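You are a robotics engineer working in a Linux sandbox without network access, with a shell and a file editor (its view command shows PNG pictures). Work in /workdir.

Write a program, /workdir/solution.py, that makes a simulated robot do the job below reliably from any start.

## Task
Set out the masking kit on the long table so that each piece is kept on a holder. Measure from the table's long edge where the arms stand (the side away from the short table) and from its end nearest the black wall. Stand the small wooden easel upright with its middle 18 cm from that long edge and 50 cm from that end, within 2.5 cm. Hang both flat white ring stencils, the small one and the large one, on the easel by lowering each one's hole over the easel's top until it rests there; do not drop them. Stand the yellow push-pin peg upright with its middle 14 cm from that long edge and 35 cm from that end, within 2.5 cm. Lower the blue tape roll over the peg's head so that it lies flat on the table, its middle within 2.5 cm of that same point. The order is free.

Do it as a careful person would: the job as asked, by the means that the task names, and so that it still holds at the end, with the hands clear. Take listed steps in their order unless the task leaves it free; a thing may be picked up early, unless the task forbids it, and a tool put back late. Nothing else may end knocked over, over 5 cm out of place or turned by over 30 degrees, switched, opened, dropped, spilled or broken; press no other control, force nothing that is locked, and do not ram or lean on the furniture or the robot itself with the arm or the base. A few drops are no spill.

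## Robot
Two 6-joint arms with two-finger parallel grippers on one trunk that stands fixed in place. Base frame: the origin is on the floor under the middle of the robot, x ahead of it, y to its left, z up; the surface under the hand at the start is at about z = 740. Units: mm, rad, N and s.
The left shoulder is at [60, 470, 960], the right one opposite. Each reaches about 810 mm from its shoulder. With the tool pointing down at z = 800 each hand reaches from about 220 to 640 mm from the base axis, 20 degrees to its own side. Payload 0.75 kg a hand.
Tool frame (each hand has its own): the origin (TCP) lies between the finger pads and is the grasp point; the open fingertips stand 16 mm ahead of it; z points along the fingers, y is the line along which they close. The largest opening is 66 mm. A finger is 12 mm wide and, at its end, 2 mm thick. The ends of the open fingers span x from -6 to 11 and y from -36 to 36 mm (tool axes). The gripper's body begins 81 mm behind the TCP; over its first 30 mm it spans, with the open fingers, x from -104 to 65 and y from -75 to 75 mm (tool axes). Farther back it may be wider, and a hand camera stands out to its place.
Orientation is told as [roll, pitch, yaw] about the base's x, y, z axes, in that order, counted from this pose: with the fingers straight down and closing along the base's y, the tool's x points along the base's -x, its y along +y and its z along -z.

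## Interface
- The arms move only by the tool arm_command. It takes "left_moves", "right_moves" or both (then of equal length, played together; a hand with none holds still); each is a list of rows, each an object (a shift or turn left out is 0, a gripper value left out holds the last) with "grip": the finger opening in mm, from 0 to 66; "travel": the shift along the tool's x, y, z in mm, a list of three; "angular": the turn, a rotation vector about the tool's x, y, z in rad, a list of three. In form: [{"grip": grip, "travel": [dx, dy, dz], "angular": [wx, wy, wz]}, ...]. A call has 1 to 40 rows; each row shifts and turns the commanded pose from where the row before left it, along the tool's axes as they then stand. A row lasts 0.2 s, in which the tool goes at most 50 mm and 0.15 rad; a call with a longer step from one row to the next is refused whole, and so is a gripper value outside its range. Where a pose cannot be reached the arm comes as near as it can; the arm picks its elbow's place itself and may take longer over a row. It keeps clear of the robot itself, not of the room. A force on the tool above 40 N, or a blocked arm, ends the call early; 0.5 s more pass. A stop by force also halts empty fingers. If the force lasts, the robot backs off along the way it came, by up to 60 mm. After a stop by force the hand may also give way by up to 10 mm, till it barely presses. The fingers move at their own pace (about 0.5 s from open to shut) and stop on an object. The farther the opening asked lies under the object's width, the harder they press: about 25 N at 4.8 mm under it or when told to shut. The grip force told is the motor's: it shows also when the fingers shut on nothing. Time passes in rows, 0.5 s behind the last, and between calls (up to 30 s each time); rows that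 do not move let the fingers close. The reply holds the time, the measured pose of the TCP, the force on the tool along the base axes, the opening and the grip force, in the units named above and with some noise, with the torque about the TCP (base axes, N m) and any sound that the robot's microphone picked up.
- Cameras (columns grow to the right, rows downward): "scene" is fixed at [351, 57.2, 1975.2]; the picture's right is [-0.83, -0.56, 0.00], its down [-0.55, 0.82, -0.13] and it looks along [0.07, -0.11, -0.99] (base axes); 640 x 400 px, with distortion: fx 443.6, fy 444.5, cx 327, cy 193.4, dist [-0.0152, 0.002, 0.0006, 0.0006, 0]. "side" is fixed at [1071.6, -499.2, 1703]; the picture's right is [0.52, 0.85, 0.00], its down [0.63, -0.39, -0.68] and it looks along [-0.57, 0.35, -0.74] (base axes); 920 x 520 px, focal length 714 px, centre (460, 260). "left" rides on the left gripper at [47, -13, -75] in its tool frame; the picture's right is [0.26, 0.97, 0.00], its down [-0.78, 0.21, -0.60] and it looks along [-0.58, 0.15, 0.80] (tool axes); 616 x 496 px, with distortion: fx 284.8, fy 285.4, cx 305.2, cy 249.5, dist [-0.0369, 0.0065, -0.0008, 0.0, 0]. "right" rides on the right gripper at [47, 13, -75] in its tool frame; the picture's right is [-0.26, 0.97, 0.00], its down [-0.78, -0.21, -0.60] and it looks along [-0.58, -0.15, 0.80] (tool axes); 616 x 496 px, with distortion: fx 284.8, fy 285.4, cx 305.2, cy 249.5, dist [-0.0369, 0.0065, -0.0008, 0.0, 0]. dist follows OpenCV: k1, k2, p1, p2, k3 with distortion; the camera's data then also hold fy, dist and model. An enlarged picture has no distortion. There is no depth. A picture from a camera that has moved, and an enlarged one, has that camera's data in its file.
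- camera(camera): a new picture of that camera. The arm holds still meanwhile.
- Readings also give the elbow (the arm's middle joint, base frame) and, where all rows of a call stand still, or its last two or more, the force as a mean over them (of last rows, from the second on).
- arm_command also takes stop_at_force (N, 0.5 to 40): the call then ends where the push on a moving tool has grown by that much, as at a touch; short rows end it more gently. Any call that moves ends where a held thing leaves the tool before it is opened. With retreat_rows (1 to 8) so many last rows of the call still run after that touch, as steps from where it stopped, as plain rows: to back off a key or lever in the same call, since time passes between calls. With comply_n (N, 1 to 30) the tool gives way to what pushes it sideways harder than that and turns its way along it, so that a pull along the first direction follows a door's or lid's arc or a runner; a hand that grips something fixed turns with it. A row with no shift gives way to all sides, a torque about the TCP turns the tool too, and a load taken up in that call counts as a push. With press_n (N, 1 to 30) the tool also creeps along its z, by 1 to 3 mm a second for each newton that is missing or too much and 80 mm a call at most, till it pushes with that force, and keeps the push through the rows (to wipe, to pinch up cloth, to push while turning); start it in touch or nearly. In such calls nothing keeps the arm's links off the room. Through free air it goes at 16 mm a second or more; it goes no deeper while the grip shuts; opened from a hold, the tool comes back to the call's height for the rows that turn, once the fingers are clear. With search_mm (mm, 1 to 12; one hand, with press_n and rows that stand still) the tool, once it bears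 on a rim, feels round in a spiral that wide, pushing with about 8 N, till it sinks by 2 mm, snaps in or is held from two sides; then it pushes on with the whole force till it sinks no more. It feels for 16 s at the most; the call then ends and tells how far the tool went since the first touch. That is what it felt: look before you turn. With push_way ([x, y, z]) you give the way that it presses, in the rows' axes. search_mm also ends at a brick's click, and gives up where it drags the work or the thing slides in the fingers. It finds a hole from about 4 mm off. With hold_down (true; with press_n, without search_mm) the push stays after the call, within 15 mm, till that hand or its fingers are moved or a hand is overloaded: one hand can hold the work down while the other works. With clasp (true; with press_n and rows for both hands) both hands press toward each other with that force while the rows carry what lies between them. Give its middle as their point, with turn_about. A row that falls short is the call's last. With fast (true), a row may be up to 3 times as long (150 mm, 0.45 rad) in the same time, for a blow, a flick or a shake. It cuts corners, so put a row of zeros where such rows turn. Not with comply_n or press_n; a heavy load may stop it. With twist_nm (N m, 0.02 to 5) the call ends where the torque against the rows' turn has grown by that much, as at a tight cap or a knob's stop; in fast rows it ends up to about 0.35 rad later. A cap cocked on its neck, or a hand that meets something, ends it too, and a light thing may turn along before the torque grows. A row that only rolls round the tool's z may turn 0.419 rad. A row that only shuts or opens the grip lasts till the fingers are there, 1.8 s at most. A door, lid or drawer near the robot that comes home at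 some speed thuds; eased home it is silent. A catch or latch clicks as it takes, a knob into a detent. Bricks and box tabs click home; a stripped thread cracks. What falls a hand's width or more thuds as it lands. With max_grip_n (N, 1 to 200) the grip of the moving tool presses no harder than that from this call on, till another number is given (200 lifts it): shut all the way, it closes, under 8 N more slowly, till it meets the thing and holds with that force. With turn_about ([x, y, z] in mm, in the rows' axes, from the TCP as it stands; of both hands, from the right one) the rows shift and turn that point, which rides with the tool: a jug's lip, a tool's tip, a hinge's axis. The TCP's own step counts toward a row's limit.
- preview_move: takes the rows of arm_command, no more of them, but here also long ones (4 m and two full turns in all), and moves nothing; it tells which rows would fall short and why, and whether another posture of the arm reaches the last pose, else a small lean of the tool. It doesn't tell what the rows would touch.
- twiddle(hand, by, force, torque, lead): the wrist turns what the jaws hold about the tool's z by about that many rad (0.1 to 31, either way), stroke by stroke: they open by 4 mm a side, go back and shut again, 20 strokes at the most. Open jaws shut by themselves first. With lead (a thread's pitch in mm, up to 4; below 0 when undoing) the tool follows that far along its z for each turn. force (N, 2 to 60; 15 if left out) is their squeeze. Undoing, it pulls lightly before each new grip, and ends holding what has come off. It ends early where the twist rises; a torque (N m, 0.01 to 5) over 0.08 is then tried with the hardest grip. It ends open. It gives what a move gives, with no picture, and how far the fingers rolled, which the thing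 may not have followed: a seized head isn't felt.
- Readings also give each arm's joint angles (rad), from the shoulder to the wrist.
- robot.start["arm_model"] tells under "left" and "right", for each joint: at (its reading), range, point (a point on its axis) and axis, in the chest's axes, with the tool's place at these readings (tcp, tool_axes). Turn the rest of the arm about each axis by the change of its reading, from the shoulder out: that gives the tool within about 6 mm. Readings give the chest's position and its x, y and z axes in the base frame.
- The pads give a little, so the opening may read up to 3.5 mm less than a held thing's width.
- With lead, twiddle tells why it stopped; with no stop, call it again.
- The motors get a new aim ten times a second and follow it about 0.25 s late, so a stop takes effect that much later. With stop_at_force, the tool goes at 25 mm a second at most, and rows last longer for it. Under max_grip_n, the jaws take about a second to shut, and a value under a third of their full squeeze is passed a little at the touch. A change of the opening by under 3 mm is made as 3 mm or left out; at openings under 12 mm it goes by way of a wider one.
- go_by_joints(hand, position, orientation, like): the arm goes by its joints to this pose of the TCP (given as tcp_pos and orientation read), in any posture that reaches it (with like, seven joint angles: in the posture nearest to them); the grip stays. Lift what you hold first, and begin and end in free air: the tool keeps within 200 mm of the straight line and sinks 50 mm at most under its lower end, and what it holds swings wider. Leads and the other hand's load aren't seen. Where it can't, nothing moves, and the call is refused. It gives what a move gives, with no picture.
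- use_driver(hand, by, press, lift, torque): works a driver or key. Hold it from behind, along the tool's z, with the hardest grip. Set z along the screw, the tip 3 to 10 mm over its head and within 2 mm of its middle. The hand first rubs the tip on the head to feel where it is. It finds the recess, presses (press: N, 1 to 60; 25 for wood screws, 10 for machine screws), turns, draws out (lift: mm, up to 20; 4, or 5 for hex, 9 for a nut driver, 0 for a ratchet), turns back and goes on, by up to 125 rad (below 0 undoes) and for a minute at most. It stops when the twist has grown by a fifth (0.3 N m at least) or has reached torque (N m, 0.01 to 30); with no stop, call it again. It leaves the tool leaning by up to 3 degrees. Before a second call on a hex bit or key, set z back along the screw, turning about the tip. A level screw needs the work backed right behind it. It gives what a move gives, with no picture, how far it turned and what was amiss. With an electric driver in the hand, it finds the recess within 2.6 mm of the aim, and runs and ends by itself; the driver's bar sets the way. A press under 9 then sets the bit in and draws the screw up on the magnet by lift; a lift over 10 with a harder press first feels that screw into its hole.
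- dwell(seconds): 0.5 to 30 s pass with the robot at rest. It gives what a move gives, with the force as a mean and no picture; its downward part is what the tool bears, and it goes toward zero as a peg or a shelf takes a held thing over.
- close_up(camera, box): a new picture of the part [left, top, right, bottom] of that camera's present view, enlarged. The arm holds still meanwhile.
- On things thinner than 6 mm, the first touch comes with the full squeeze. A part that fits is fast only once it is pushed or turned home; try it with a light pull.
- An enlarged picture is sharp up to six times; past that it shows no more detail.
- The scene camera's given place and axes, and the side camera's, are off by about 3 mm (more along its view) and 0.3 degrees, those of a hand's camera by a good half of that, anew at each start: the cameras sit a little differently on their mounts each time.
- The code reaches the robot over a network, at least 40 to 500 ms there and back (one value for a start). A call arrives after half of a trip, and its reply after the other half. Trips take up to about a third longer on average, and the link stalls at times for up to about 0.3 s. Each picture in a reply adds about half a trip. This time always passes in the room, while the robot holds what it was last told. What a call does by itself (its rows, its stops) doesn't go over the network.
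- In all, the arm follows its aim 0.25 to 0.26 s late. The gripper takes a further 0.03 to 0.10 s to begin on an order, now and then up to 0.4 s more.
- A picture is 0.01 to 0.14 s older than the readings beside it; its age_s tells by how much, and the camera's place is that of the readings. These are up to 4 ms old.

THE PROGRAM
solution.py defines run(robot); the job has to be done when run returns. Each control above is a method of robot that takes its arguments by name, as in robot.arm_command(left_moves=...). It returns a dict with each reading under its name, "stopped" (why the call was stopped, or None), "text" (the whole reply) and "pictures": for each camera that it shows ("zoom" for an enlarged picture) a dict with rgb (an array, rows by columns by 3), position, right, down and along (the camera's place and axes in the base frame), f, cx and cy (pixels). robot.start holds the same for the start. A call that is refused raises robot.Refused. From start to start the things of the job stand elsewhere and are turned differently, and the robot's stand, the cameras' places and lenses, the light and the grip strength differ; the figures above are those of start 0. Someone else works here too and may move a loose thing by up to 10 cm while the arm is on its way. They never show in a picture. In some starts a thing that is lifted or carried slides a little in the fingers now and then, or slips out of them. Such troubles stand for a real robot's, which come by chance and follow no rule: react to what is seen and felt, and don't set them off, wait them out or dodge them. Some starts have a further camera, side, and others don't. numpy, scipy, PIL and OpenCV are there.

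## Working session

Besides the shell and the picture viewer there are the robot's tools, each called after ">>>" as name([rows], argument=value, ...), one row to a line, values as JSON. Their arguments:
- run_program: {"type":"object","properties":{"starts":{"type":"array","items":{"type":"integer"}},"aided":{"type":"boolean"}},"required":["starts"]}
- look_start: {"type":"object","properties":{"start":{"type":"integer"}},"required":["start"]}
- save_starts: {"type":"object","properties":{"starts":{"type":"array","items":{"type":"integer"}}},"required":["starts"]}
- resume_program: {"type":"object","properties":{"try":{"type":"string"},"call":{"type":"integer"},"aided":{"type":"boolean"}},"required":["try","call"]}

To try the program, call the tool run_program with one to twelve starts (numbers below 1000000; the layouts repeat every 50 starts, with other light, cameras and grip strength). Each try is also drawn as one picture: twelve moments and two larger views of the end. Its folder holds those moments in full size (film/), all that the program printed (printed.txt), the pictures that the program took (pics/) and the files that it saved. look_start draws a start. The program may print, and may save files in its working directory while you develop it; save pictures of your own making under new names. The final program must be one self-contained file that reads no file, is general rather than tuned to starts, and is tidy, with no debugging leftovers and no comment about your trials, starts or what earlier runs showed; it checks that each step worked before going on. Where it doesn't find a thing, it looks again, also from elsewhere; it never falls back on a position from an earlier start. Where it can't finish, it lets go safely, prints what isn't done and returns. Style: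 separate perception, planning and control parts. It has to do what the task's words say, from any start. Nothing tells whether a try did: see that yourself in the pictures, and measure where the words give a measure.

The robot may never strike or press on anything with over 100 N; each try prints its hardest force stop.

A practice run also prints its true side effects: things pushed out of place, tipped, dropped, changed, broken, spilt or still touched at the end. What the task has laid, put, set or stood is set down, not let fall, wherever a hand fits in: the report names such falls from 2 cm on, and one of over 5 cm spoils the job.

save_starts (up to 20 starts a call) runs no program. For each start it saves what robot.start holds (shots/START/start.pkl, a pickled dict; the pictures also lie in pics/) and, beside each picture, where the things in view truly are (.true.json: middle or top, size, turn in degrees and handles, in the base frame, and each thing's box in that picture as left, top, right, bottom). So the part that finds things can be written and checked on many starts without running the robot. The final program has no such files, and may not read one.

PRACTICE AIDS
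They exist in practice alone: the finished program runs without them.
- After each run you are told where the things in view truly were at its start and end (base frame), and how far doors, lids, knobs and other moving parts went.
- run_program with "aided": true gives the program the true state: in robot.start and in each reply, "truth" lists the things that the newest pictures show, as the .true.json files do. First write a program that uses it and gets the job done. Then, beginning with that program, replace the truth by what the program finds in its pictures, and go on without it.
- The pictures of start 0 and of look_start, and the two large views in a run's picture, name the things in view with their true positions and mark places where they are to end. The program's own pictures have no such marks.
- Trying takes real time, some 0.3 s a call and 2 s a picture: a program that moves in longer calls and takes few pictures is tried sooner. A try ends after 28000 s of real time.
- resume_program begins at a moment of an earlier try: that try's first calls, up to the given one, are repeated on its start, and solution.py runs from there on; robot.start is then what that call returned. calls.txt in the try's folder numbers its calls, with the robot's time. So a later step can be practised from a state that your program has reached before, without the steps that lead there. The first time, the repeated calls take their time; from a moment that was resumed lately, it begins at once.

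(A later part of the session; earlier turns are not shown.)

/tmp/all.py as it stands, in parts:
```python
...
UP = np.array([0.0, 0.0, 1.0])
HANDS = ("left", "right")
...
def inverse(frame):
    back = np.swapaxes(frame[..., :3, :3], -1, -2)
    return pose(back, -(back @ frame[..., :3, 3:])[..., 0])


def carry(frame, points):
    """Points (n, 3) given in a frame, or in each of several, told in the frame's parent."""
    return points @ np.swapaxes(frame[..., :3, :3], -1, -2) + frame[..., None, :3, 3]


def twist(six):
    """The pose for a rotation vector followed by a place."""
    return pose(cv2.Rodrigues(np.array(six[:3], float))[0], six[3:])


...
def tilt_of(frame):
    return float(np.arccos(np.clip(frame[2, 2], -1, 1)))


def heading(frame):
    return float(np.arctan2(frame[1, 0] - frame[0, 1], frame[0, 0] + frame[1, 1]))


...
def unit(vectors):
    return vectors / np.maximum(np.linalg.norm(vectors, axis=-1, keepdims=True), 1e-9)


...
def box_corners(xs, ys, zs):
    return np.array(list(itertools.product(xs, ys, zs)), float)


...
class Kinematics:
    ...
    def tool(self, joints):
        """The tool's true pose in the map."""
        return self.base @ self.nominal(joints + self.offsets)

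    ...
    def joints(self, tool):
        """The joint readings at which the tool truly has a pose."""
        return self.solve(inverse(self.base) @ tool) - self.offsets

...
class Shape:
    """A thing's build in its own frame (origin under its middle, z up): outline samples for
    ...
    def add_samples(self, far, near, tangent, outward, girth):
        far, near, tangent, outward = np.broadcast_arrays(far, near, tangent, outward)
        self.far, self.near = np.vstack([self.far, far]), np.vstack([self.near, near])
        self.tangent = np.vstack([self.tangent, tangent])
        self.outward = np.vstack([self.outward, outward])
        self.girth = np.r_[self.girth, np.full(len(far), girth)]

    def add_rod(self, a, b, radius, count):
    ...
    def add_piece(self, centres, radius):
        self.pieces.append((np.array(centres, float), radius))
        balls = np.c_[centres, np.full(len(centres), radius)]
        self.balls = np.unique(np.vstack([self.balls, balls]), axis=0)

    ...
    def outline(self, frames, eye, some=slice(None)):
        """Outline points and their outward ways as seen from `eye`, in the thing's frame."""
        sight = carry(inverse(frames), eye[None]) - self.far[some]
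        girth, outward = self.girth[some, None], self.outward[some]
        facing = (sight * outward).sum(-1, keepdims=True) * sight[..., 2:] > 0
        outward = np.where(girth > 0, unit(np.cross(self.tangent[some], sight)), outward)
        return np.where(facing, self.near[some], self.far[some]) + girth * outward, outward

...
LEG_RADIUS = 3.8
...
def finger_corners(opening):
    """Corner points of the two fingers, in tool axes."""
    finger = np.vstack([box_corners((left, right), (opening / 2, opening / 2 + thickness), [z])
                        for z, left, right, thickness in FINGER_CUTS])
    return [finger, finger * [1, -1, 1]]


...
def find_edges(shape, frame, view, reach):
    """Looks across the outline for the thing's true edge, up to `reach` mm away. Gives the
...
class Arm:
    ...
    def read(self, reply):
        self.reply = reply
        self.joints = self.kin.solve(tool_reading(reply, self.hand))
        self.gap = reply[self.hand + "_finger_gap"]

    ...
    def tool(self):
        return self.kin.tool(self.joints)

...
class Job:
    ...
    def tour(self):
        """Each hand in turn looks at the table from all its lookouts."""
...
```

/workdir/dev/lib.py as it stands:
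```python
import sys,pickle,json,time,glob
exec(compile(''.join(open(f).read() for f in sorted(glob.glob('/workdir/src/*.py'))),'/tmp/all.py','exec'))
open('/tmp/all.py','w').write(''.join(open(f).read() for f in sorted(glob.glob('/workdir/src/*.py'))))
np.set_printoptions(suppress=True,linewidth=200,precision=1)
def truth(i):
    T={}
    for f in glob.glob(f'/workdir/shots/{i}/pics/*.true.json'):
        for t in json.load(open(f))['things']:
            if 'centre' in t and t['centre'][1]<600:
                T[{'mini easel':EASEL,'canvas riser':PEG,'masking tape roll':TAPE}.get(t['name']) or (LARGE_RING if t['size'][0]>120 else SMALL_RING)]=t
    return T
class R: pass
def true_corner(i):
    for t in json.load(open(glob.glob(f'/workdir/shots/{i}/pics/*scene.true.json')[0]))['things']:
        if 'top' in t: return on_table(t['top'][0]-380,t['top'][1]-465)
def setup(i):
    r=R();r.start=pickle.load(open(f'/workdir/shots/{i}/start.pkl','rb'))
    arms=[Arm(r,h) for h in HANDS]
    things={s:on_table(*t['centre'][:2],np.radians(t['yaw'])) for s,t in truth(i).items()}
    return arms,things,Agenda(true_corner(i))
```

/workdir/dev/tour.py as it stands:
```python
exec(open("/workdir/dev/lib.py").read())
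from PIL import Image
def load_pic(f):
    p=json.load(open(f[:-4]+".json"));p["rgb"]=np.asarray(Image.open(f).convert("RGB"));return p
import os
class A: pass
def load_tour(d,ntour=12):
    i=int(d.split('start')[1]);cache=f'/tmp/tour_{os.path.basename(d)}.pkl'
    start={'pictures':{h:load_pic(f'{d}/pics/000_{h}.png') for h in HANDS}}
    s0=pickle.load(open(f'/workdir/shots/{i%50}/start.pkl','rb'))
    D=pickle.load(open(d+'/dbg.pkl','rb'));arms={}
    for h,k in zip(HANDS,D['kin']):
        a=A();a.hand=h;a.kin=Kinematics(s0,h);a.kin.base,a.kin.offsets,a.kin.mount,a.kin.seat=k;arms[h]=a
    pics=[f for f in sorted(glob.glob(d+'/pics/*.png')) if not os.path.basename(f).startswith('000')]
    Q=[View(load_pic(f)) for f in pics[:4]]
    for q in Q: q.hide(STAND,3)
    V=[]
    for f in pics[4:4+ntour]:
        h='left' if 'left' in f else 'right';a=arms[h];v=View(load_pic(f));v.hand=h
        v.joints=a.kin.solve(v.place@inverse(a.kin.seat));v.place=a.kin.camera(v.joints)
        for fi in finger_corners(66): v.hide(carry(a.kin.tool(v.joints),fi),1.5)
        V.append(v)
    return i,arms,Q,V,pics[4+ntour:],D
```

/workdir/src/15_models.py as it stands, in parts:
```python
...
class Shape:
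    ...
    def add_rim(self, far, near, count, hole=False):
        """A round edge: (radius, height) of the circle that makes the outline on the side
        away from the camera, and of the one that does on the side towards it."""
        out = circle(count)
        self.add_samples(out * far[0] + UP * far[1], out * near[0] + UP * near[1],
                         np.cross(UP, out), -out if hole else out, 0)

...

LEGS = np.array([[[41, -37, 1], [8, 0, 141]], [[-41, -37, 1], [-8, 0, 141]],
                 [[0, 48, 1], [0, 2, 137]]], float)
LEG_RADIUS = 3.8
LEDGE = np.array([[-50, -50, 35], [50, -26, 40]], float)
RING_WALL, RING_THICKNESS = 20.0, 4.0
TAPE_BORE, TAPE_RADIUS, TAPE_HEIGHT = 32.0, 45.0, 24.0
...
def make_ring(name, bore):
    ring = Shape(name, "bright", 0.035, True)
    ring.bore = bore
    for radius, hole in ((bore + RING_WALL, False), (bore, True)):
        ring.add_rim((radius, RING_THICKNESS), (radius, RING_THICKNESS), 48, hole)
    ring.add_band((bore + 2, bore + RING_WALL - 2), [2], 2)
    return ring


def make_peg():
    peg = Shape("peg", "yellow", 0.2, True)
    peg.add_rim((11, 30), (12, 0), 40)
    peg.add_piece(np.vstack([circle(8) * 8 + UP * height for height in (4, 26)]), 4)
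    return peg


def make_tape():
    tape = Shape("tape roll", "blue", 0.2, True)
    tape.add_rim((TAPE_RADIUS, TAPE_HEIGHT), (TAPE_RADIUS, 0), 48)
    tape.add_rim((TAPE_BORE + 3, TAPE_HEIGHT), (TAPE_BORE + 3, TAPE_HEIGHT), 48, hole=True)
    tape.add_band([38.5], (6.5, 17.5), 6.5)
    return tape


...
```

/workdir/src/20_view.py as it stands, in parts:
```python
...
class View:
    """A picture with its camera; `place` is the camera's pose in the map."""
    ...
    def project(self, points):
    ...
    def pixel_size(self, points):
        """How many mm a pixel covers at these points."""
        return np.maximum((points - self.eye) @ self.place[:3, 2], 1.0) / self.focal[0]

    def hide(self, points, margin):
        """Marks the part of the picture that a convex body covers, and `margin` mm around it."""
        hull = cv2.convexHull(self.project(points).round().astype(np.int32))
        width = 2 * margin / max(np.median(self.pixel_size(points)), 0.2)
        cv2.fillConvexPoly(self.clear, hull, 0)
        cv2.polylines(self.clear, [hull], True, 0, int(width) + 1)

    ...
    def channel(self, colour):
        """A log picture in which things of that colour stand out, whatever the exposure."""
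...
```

```bash
cd /workdir; cat >> dev/tour.py <<'EOF'
import re
def load_fits(d,want=None):
    """yields (n, name, guess, frame, view, hand, gap, truth line)"""
    D=pickle.load(open(d+'/dbg.pkl','rb'));fits={f[0]:f for f in D['fits']}
    pics=[f for f in sorted(glob.glob(d+'/pics/*.png')) if not os.path.basename(f).startswith('000')]
    k=-1;gap={'left':66,'right':66}
    for l in open(d+'/log.txt'):
        if 'call ' in l and 'picture' in l: k+=1
        m=re.search(r'(left|right) \w+ at .* gap ([\d.]+)',l)
        if m: gap[m.group(1)]=float(m.group(2))
        m=re.search(r'fit#(\d+) ',l)
        if m:
            n,name,guess,frame,vs=fits[int(m.group(1))]
            if want and name not in want: continue
            v=View(load_pic(pics[k]));v.place=vs[0][1];h=next((h for h in HANDS if h in os.path.basename(pics[k])),None);tool=None
            if h:
                b,o,mt,seat=D['kin'][HANDS.index(h)];tool=v.place@inverse(mt@seat)
                for fi in finger_corners(gap[h]): v.hide(carry(tool,fi),1.5)
            v.tool=tool
            yield n,name,guess,frame,v,h,gap.get(h),l
EOF
cat > dev/t_easel.py <<'EOF'
exec(open('/workdir/dev/tour.py').read())
S=[]
for d in sorted(glob.glob('/workdir/runs/008_start*')):
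    first=True
    for n,name,guess,frame,v,h,gap,l in load_fits(d,['easel']):
        sup=float(re.search(r'sup ([\d.]+)',l).group(1))
        if sup<0.7: continue
        if h is None and n>16: continue
        v.channel('warm');v.rgb=None
        S.append([d[-1],n,frame,v,frame[2,3]>745])
print(len(S))
def build(p):
    global LEGS,LEG_RADIUS,LEDGE
    LEGS=np.array([[[p[0],p[1],1],[p[2],p[3],p[4]]],[[-p[0],p[1],1],[-p[2],p[3],p[4]]],[[0,p[5],1],[0,p[6],p[7]]]]);LEG_RADIUS=p[8]
    LEDGE=np.array([[-p[9],p[10],p[12]],[p[9],p[11],p[13]]])
    e=Shape("easel","warm",0.2,False)
    for f,t in LEGS: e.add_rod(f,t,LEG_RADIUS,14)
    # fixed sample counts
    low,high=LEDGE;corners=np.array([[low[0],low[1],0],[high[0],low[1],0],[high[0],high[1],0],[low[0],high[1],0]])
    for a,b,c in zip(corners,np.roll(corners,-1,0),(12,3,12,3)):
        pts=np.linspace(a,b,c+2)[1:-1];e.add_samples(pts+UP*high[2],pts+UP*low[2],unit(b-a),np.cross(unit(b-a),UP),0)
    e.add_piece(box_corners(*(np.linspace(a+2.5,b-2.5,n) for a,b,n in zip(low,high,(17,5,1)))),2.5)
    return e
p=np.array([41,-37,8,0,141,48,2,137,3.8,50,-50,-26,35,40.]);p0=p.copy()
from scipy.sparse import lil_matrix
for it,reach in enumerate((5,4,3,3,2,2)):
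    e=build(p);E=[]
    for s in S:
        pts,nor,edge,found,vis=find_edges(e,s[2],s[3],reach);E.append((nor,edge,found))
    def res(x):
        e=build(x[:14]);out=[]
        for k,(s,(nor,edge,found)) in enumerate(zip(S,E)):
            dx=x[14+6*k:20+6*k];fr=s[2]@twist(dx*[.01,.01,.01,1,1,1]);v=s[3]
            w=carry(fr,e.outline(fr,v.eye)[0]);size=v.pixel_size(w)
            off=((v.project(w)-edge)*nor).sum(-1)*size/np.maximum(size,0.5)
            sc=reach/4;out.append((np.sign(off)*sc*np.sqrt(np.log1p((off/sc)**2)))[found])
            out.append(np.r_[fr[:2,2]*(5 if s[4] else 300),(fr[2,3]-740)*(0 if s[4] else 1.0),dx*0.03])
        out.append(np.r_[(x[:14]-p0)*0.05,20*(x[10]+x[5]+x[8]),20*(x[9]-50)])
        return np.concatenate(out)
    x0=np.r_[p,np.zeros(6*len(S))];N=len(res(x0));J=lil_matrix((N,len(x0)));J[:,:14]=1;r=0
    for k,(_,_,found) in enumerate(E):
        m=found.sum()+9;J[r:r+m,14+6*k:20+6*k]=1;r+=m
    f=least_squares(res,x0,jac_sparsity=J,max_nfev=8,x_scale='jac');p=f.x[:14]
    for k,s in enumerate(S): s[2]=s[2]@twist(f.x[14+6*k:20+6*k]*[.01,.01,.01,1,1,1])
    print(it,np.round(p,2).tolist(),round(np.sqrt(np.mean(f.fun**2)),3),sum(x[2].sum() for x in E),flush=True)
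for s in S: print(s[0],s[1],s[2][:3,3]-[0,0,740],round(np.degrees(heading(s[2])),1),round(np.degrees(tilt_of(s[2])),1))
EOF
time python dev/t_easel.py
```

```text
74
0 [40.44, -37.55, 8.12, -2.07, 139.96, 48.79, 0.06, 135.08, 3.31, 50.11, -52.1, -27.95, 30.63, 35.43] 0.459 5320
1 [40.49, -37.57, 8.08, -2.06, 139.96, 48.81, 0.02, 134.99, 3.3, 50.09, -52.11, -27.98, 30.66, 35.45] 0.424 5597
2 [40.48, -37.56, 8.06, -2.05, 140.0, 48.82, -0.0, 134.98, 3.3, 50.08, -52.11, -28.0, 30.63, 35.46] 0.37 5575
3 [40.48, -37.57, 8.06, -2.05, 140.01, 48.82, -0.01, 134.99, 3.3, 50.08, -52.12, -28.0, 30.64, 35.46] 0.371 5575
4 [40.46, -37.55, 8.05, -2.04, 140.02, 48.82, -0.02, 134.99, 3.29, 50.06, -52.12, -28.03, 30.6, 35.48] 0.312 5551
5 [40.46, -37.55, 8.05, -2.04, 140.07, 48.83, -0.03, 135.01, 3.29, 50.06, -52.12, -28.03, 30.6, 35.49] 0.312 5558
0 5 [566.4  63.4   0.1] 146.9 0.3
0 6 [565.6  62.3   1.4] 146.5 0.0
0 7 [565.7  62.    1.2] 146.5 0.1
0 8 [565.4  62.    0.9] 146.4 0.1
0 9 [565.9  60.   23.5] 146.0 1.7
0 10 [414.6  26.5  29.1] 120.5 1.5
0 11 [415.8  27.7  13.9] 120.0 2.5
0 16 [411.9  30.8   0.2] 122.3 0.2
1 5 [597.6 138.3   0.1] -158.8 0.3
1 12 [604.7  48.7   0.2] -155.7 0.2
1 13 [604.4  49.2  -0.2] -155.6 0.0
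1 14 [604.4  49.3  -0.3] -155.7 0.0
1 15 [603.7  49.2  -0.2] -155.7 0.0
1 16 [604.2  49.2  22.6] -155.2 1.4
1 17 [503.5  52.7  26.2] -149.5 2.3
1 18 [501.2  52.9  13.5] -150.1 4.1
3 5 [530.8 -37.3   0. ] -158.1 0.1
3 6 [531.3 -37.5  -0.3] -157.8 0.0
3 7 [530.8 -37.7  -0.5] -157.8 0.0
3 8 [531.  -37.6  -0.2] -157.9 0.1
3 9 [532.8 -39.   23.8] -158.4 1.0
3 10 [ 465.  -171.5   28.8] 165.6 1.2
3 11 [ 464.4 -171.6   12.2] 165.6 1.3
3 16 [ 463.  -172.    -0.1] 165.9 0.1
4 5 [464.3 224.6   0. ] 85.6 0.1
4 6 [464.6 224.1  -0. ] 85.9 0.1
4 7 [464.6 223.9   0.1] 85.8 0.1
4 8 [464.7 223.8   0. ] 85.8 0.1
4 9 [466.1 224.3  23.8] 86.5 0.6
4 10 [456.   33.9  29.5] 60.6 1.4
4 11 [458.7  34.4  14.5] 60.2 1.4
4 16 [458.3  36.5   0.3] 60.6 0.1
5 5 [557.5 -99.3   0.2] 158.5 0.0
5 6 [558.  -99.1  -0. ] 158.6 0.1
5 7 [558.4 -98.7   0. ] 158.6 0.1
5 8 [558.  -98.8  -0.1] 158.5 0.1
5 9 [ 559.2 -100.7   23.4] 158.7 0.2
5 10 [ 513.5 -176.7   30.5] 149.9 1.4
5 11 [ 513.6 -177.5   13.6] 149.9 1.3
5 16 [ 512.2 -177.8    0.1] 150.1 0.1
6 5 [657.7  89.6  -0.1] -39.2 0.1
6 8 [657.6  89.9  -0.3] -38.8 0.0
6 9 [661.6  88.2  23.8] -39.2 1.8
6 10 [339.4 -14.1  33.4] -45.5 3.1
6 11 [340.3 -11.1  13.7] -44.8 3.6
6 16 [343.2 -10.2  -0.1] -44.4 0.1
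7 5 [582.  -29.8   0.3] 54.0 0.1
7 6 [581.6 -30.6  -1.2] 54.5 0.1
7 7 [582.1 -29.7  -0.1] 54.6 0.1
7 8 [582.6 -29.7  -0. ] 54.6 0.1
7 9 [584.2 -29.   24.9] 53.8 0.7
7 14 [583.4 -29.4   0.3] 53.1 0.1
7 15 [583.4 -30.1  -1.1] 53.6 0.1
7 16 [583.8 -29.1  -0.2] 53.8 0.1
7 17 [584.4 -29.   -0. ] 53.8 0.1
7 18 [586.3 -28.8  20.4] 52.4 1.0
7 24 [583.5 -27.2  -0.9] 53.7 0.1
7 25 [583.5 -26.6  -0.1] 53.9 0.1
7 26 [584.4 -26.6   0. ] 53.9 0.1
7 27 [585.9 -23.7  24.7] 53.3 0.5
8 5 [613.7  95.1  -0.2] -51.2 0.1
8 6 [614.9  94.4   0.7] -51.2 0.0
8 7 [615.   94.7   0.8] -51.1 0.1
8 8 [614.7  94.8   0.6] -51.1 0.1
8 9 [614.8  94.   26.4] -51.4 1.2
8 10 [403.1 -17.1  34. ] -72.7 3.5
8 11 [405.4 -15.   15.6] -73.3 4.3
8 16 [406.7  -9.6   0.1] -73.8 0.1
8 17 [406.9  -9.   -0.3] -74.0 0.1
8 18 [406.8  -8.7  -0.4] -73.9 0.1
8 19 [406.8  -8.7  -0.6] -74.0 0.1
8 20 [411.6  -7.8  11.8] -73.1 0.7
8 21 [415.5 -23.5  30.3] -74.6 1.1
8 22 [416.4 -23.7  15.3] -75.0 1.7
real	0m21.087s
user	0m20.880s
sys	0m0.272s
```

```bash
cd /workdir; python - <<'EOF'
s=open('src/15_models.py').read()
s=s.replace('''LEGS = np.array([[[41, -37, 1], [8, 0, 141]], [[-41, -37, 1], [-8, 0, 141]],
                 [[0, 48, 1], [0, 2, 137]]], float)
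LEG_RADIUS = 3.8
LEDGE = np.array([[-50, -50, 35], [50, -26, 40]], float)''','''LEGS = np.array([[[40.5, -37.5, 1], [8, -2, 140]], [[-40.5, -37.5, 1], [-8, -2, 140]],
                 [[0, 48.8, 1], [0, 0, 135]]])
LEG_RADIUS = 3.3
LEDGE = np.array([[-50, -52, 30.5], [50, -28, 35.5]])''')
open('src/15_models.py','w').write(s)
EOF
cat > dev/t_round.py <<'EOF'
exec(open('/workdir/dev/tour.py').read())
from scipy.sparse import lil_matrix
def go(name,colour,contrast,p,rims):
    S=[]
    for d in sorted(glob.glob('/workdir/runs/008_start*')):
        seen=0
        for n,nm,guess,frame,v,h,gap,l in load_fits(d,[name]):
            sup=float(re.search(r'sup ([\d.]+)',l).group(1))
            if sup<0.6 or (h is None and seen): continue
            seen=1;v.channel(colour);v.rgb=None
            S.append([d[-1],n,frame,v,frame[2,3]>745])
    def build(p):
        e=Shape(name,colour,contrast,True)
        for r in rims(p): e.add_rim(*r)
        return e
    p=np.array(p,float);p0=p.copy();P=len(p)
    for it,reach in enumerate((4,3,2,2)):
        e=build(p);E=[]
        for s in S:
            pts,nor,edge,found,vis=find_edges(e,s[2],s[3],reach);E.append((nor,edge,found,vis))
        def res(x):
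            e=build(x[:P]);out=[]
            for k,(s,(nor,edge,found,_)) in enumerate(zip(S,E)):
                dx=x[P+6*k:P+6+6*k];fr=s[2]@twist(dx*[.01,.01,1e-5,1,1,1]);v=s[3]
                w=carry(fr,e.outline(fr,v.eye)[0]);size=v.pixel_size(w)
                off=((v.project(w)-edge)*nor).sum(-1)*size/np.maximum(size,0.5)
                sc=reach/4;out.append((np.sign(off)*sc*np.sqrt(np.log1p((off/sc)**2)))[found])
                out.append(np.r_[fr[:2,2]*(5 if s[4] else 300),(fr[2,3]-740)*(0 if s[4] else 1.0),dx*0.03])
            out.append((x[:P]-p0)*0.05)
            return np.concatenate(out)
        x0=np.r_[p,np.zeros(6*len(S))];N=len(res(x0));J=lil_matrix((N,len(x0)));J[:,:P]=1;r=0
        for k,(_,_,found,_) in enumerate(E):
            m=found.sum()+9;J[r:r+m,P+6*k:P+6+6*k]=1;r+=m
        f=least_squares(res,x0,jac_sparsity=J,max_nfev=8,x_scale='jac');p=f.x[:P]
        for k,s in enumerate(S): s[2]=s[2]@twist(f.x[P+6*k:P+6+6*k]*[.01,.01,1e-5,1,1,1])
    print(name,len(S),np.round(p,2).tolist(),round(np.sqrt(np.mean(f.fun**2)),3),sum(x[2].sum() for x in E),sum(x[3].sum() for x in E),flush=True)
ring=lambda p:[((p[0],p[2]),(p[0],p[3]),48),((p[1],p[4]),(p[1],p[5]),48,True)]
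go('large ring','bright',0.035,[65,45,4,4,4,4],ring)
go('small ring','bright',0.035,[50,30,4,4,4,4],ring)
go('tape roll','blue',0.2,[45,35,24,0,24,24],ring)
go('peg','yellow',0.2,[11,30,12,0],lambda p:[((p[0],p[1]),(p[2],p[3]),40)])
EOF
time python dev/t_round.py; python - <<'EOF'
import cv2,numpy as np
t=[cv2.imread(f'/workdir/runs/008_start{s}/fit_{n:03d}_0.jpg') for s,n in ((0,3),(0,28),(0,31),(0,34),(1,3),(3,3),(4,3),(6,3),(0,40),(0,43),(0,44),(0,46))]
cv2.imwrite('/workdir/viz/a.png',np.vstack([np.hstack(t[i:i+4]) for i in range(0,12,4)]))
EOF
```

```text
large ring 42 [64.53, 44.92, 3.13, 2.23, 3.88, 3.37] 0.299 2159 2194
small ring 38 [49.69, 29.89, 3.22, 2.39, 3.72, 3.67] 0.297 2454 2479
tape roll 38 [44.95, 35.97, 22.34, -0.1, 23.39, 23.39] 0.21 2377 2386
peg 38 [10.72, 29.5, 11.57, 0.2] 0.213 1227 1255
real	0m22.758s
user	0m22.560s
sys	0m0.245s
```

View /workdir/viz/a.png

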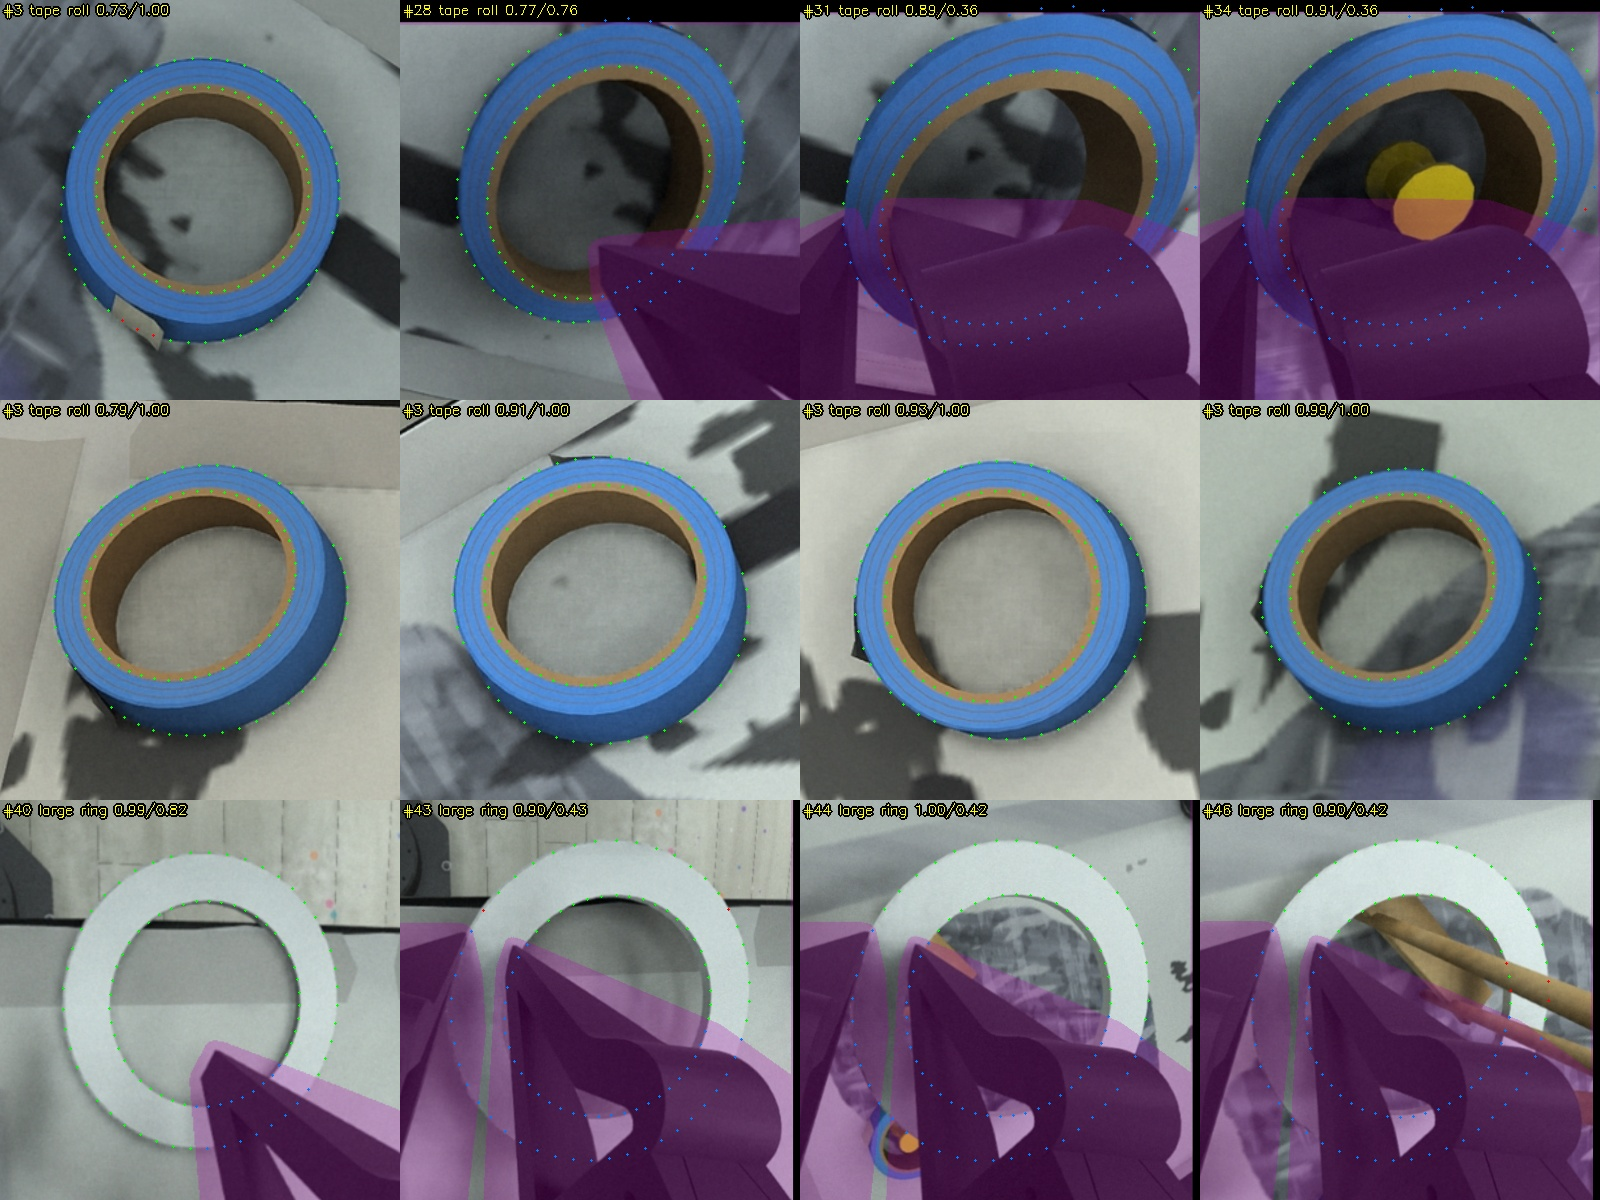

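```bash
cd /workdir; python - <<'EOF'
s=open('src/15_models.py').read()
s=s.replace('''    for radius, hole in ((bore + RING_WALL, False), (bore, True)):
        ring.add_rim((radius, RING_THICKNESS), (radius, RING_THICKNESS), 48, hole)
''','''    ring.add_rim((bore + RING_WALL - 0.4, 3.2), (bore + RING_WALL - 0.4, 2.3), 48)
    ring.add_rim((bore, 3.8), (bore, 3.5), 48, hole=True)
''')
s=s.replace("peg.add_rim((11, 30), (12, 0), 40)","peg.add_rim((10.7, 29.5), (11.6, 0), 40)")
s=s.replace('''    tape.add_rim((TAPE_RADIUS, TAPE_HEIGHT), (TAPE_RADIUS, 0), 48)
    tape.add_rim((TAPE_BORE + 3, TAPE_HEIGHT), (TAPE_BORE + 3, TAPE_HEIGHT), 48, hole=True)
''','''    tape.add_rim((TAPE_RADIUS, 22.4), (TAPE_RADIUS, 0), 48)
    tape.add_rim((TAPE_BORE + 4, 23.4), (TAPE_BORE + 4, 23.4), 48, hole=True)
''')
open('src/15_models.py','w').write(s)
EOF
cat > dev/t_force.py <<'EOF'
exec(open('/workdir/dev/tour.py').read())
rows=[]
for d in sorted(glob.glob('/workdir/runs/008_start*'))+['/workdir/runs/007_start2']:
    i=int(d.split('start')[1]);arms,_,_=setup(i);K={a.hand:a.kin for a in arms}
    D=pickle.load(open(d+'/dbg.pkl','rb'));fits={f[0]:f for f in D['fits']}
    for h,k in zip(HANDS,D['kin']): K[h].base,K[h].offsets,K[h].mount,K[h].seat=k
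    last=None
    for l in open(d+'/log.txt'):
        m=re.search(r'(left|right) \w+ at .* F \[(.*)\]',l)
        if m: last=(m.group(1),np.array(eval(m.group(2))))
        m=re.search(r'call \d+ picture \[.(left|right)',l)
        if m: h=m.group(1)
        elif 'call ' in l: h=None
        m=re.search(r'fit#(\d+) ',l)
        if m and h and last and last[0]==h:
            k=K[h];tool=fits[int(m.group(1))][4][0][1]@inverse(k.mount@k.seat);q=k.joints(tool)
            rows.append((i,q[2]-k.crook,np.linalg.norm(last[1]),q[4],np.linalg.norm(tool[:2,3]-k.shoulder[:2])))
R=np.array(rows)
for lo in np.arange(0.4,2.6,0.1):
    m=(R[:,1]>=lo)&(R[:,1]<lo+0.1)
    if m.any(): j=np.where(m)[0][R[m,2].argmax()];print(f'{lo:.1f} n{m.sum()} max {R[j,2]:.0f} (start {R[j,0]:.0f} wrist {R[j,3]:.2f} r {R[j,4]:.0f}) med {np.median(R[m,2]):.0f}')
print(K['left'].upper,K['left'].fore,K['left'].hand,K['left'].crook,K['left'].limits)
EOF
python dev/t_force.py; grep -B12 -A3 STOPPED runs/007_start2/log.txt | grep -v truth | cut -c1-330
```

```text
0.4 n4 max 35 (start 7 wrist 1.01 r 678) med 21
0.5 n6 max 38 (start 7 wrist 1.02 r 663) med 21
0.6 n11 max 30 (start 5 wrist 1.14 r 617) med 16
0.7 n15 max 30 (start 3 wrist 1.03 r 610) med 20
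0.8 n9 max 29 (start 2 wrist 0.58 r 670) med 16
0.9 n17 max 26 (start 1 wrist 1.17 r 541) med 11
1.0 n20 max 25 (start 4 wrist 0.91 r 592) med 20
1.1 n10 max 22 (start 1 wrist 1.08 r 510) med 11
1.2 n19 max 22 (start 5 wrist 0.88 r 541) med 9
1.3 n34 max 21 (start 3 wrist 1.21 r 498) med 11
1.4 n15 max 20 (start 2 wrist 1.10 r 461) med 10
1.5 n19 max 20 (start 4 wrist 0.62 r 508) med 10
1.6 n19 max 17 (start 3 wrist 0.85 r 397) med 10
1.7 n15 max 17 (start 1 wrist 0.75 r 405) med 11
1.8 n17 max 18 (start 3 wrist 0.75 r 356) med 9
1.9 n1 max 11 (start 4 wrist 0.76 r 320) med 11
2.0 n15 max 15 (start 3 wrist 0.88 r 274) med 11
305.82983722164386 299.9508793119302 199.71346975104106 0.19618992555779752 [[-3.1  3.1]
 [-1.8  1.2]
 [ 0.   3.1]
 [-3.1  3.1]
 [-1.8  2.2]
 [-3.1  3.1]]
[ 836.9]     call 438 picture ['left']
[ 836.9]   fit#140 small ring sup 0.99 vis 0.70 [266.8 153.3  -1.3] yaw -60 tilt 0.0 d [-0.2  0.3 -1.3] rot [ 0.  0. -0.]
[ 839.1]   left follow at [289.8 121.4  16.6] err [-0.2  1.3 -0.4] 0.4deg gap 41.6 gf 0.0 F [1.2, -1.9, 5.9] 
[ 840.5]   left follow at [289.8 121.3  15.4] err [-0.2  1.2  0.4] 0.4deg gap 41.3 gf 0.1 F [1.7, 0.3, 9.9] 
[ 841.9]   left follow at [289.9 121.2  15.4] err [-0.1  1.1  2.4] 0.3deg gap 41.1 gf 0.0 F [-0.9, 2.6, 14.1] 
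[ 843.3]   left follow at [290.  120.9  15.3] err [0.  0.8 4.3] 0.2deg gap 40.3 gf 0.0 F [-0.1, 1.7, 17.7] 
[ 844.5] STOPPED stopped in row 1 (left hand): the force on the tool passed its limit at 40 N (the readings are from after the stop); the commanded pose is now the measured one
[ 844.5] TEXT ['stops so far: 1, the hardest at 40 N', 'stopped in row 1 (left hand): the force on the tool passed its limit at 40 N (the readings are from after the stop); the commanded pose is now the measured one']
[ 844.5] SETBACK the left arm stopped: stopped in row 1 (left hand): the force on the tool passed its limit at 40 N (the readings are from after the stop); the commanded pose is now the measured one
```

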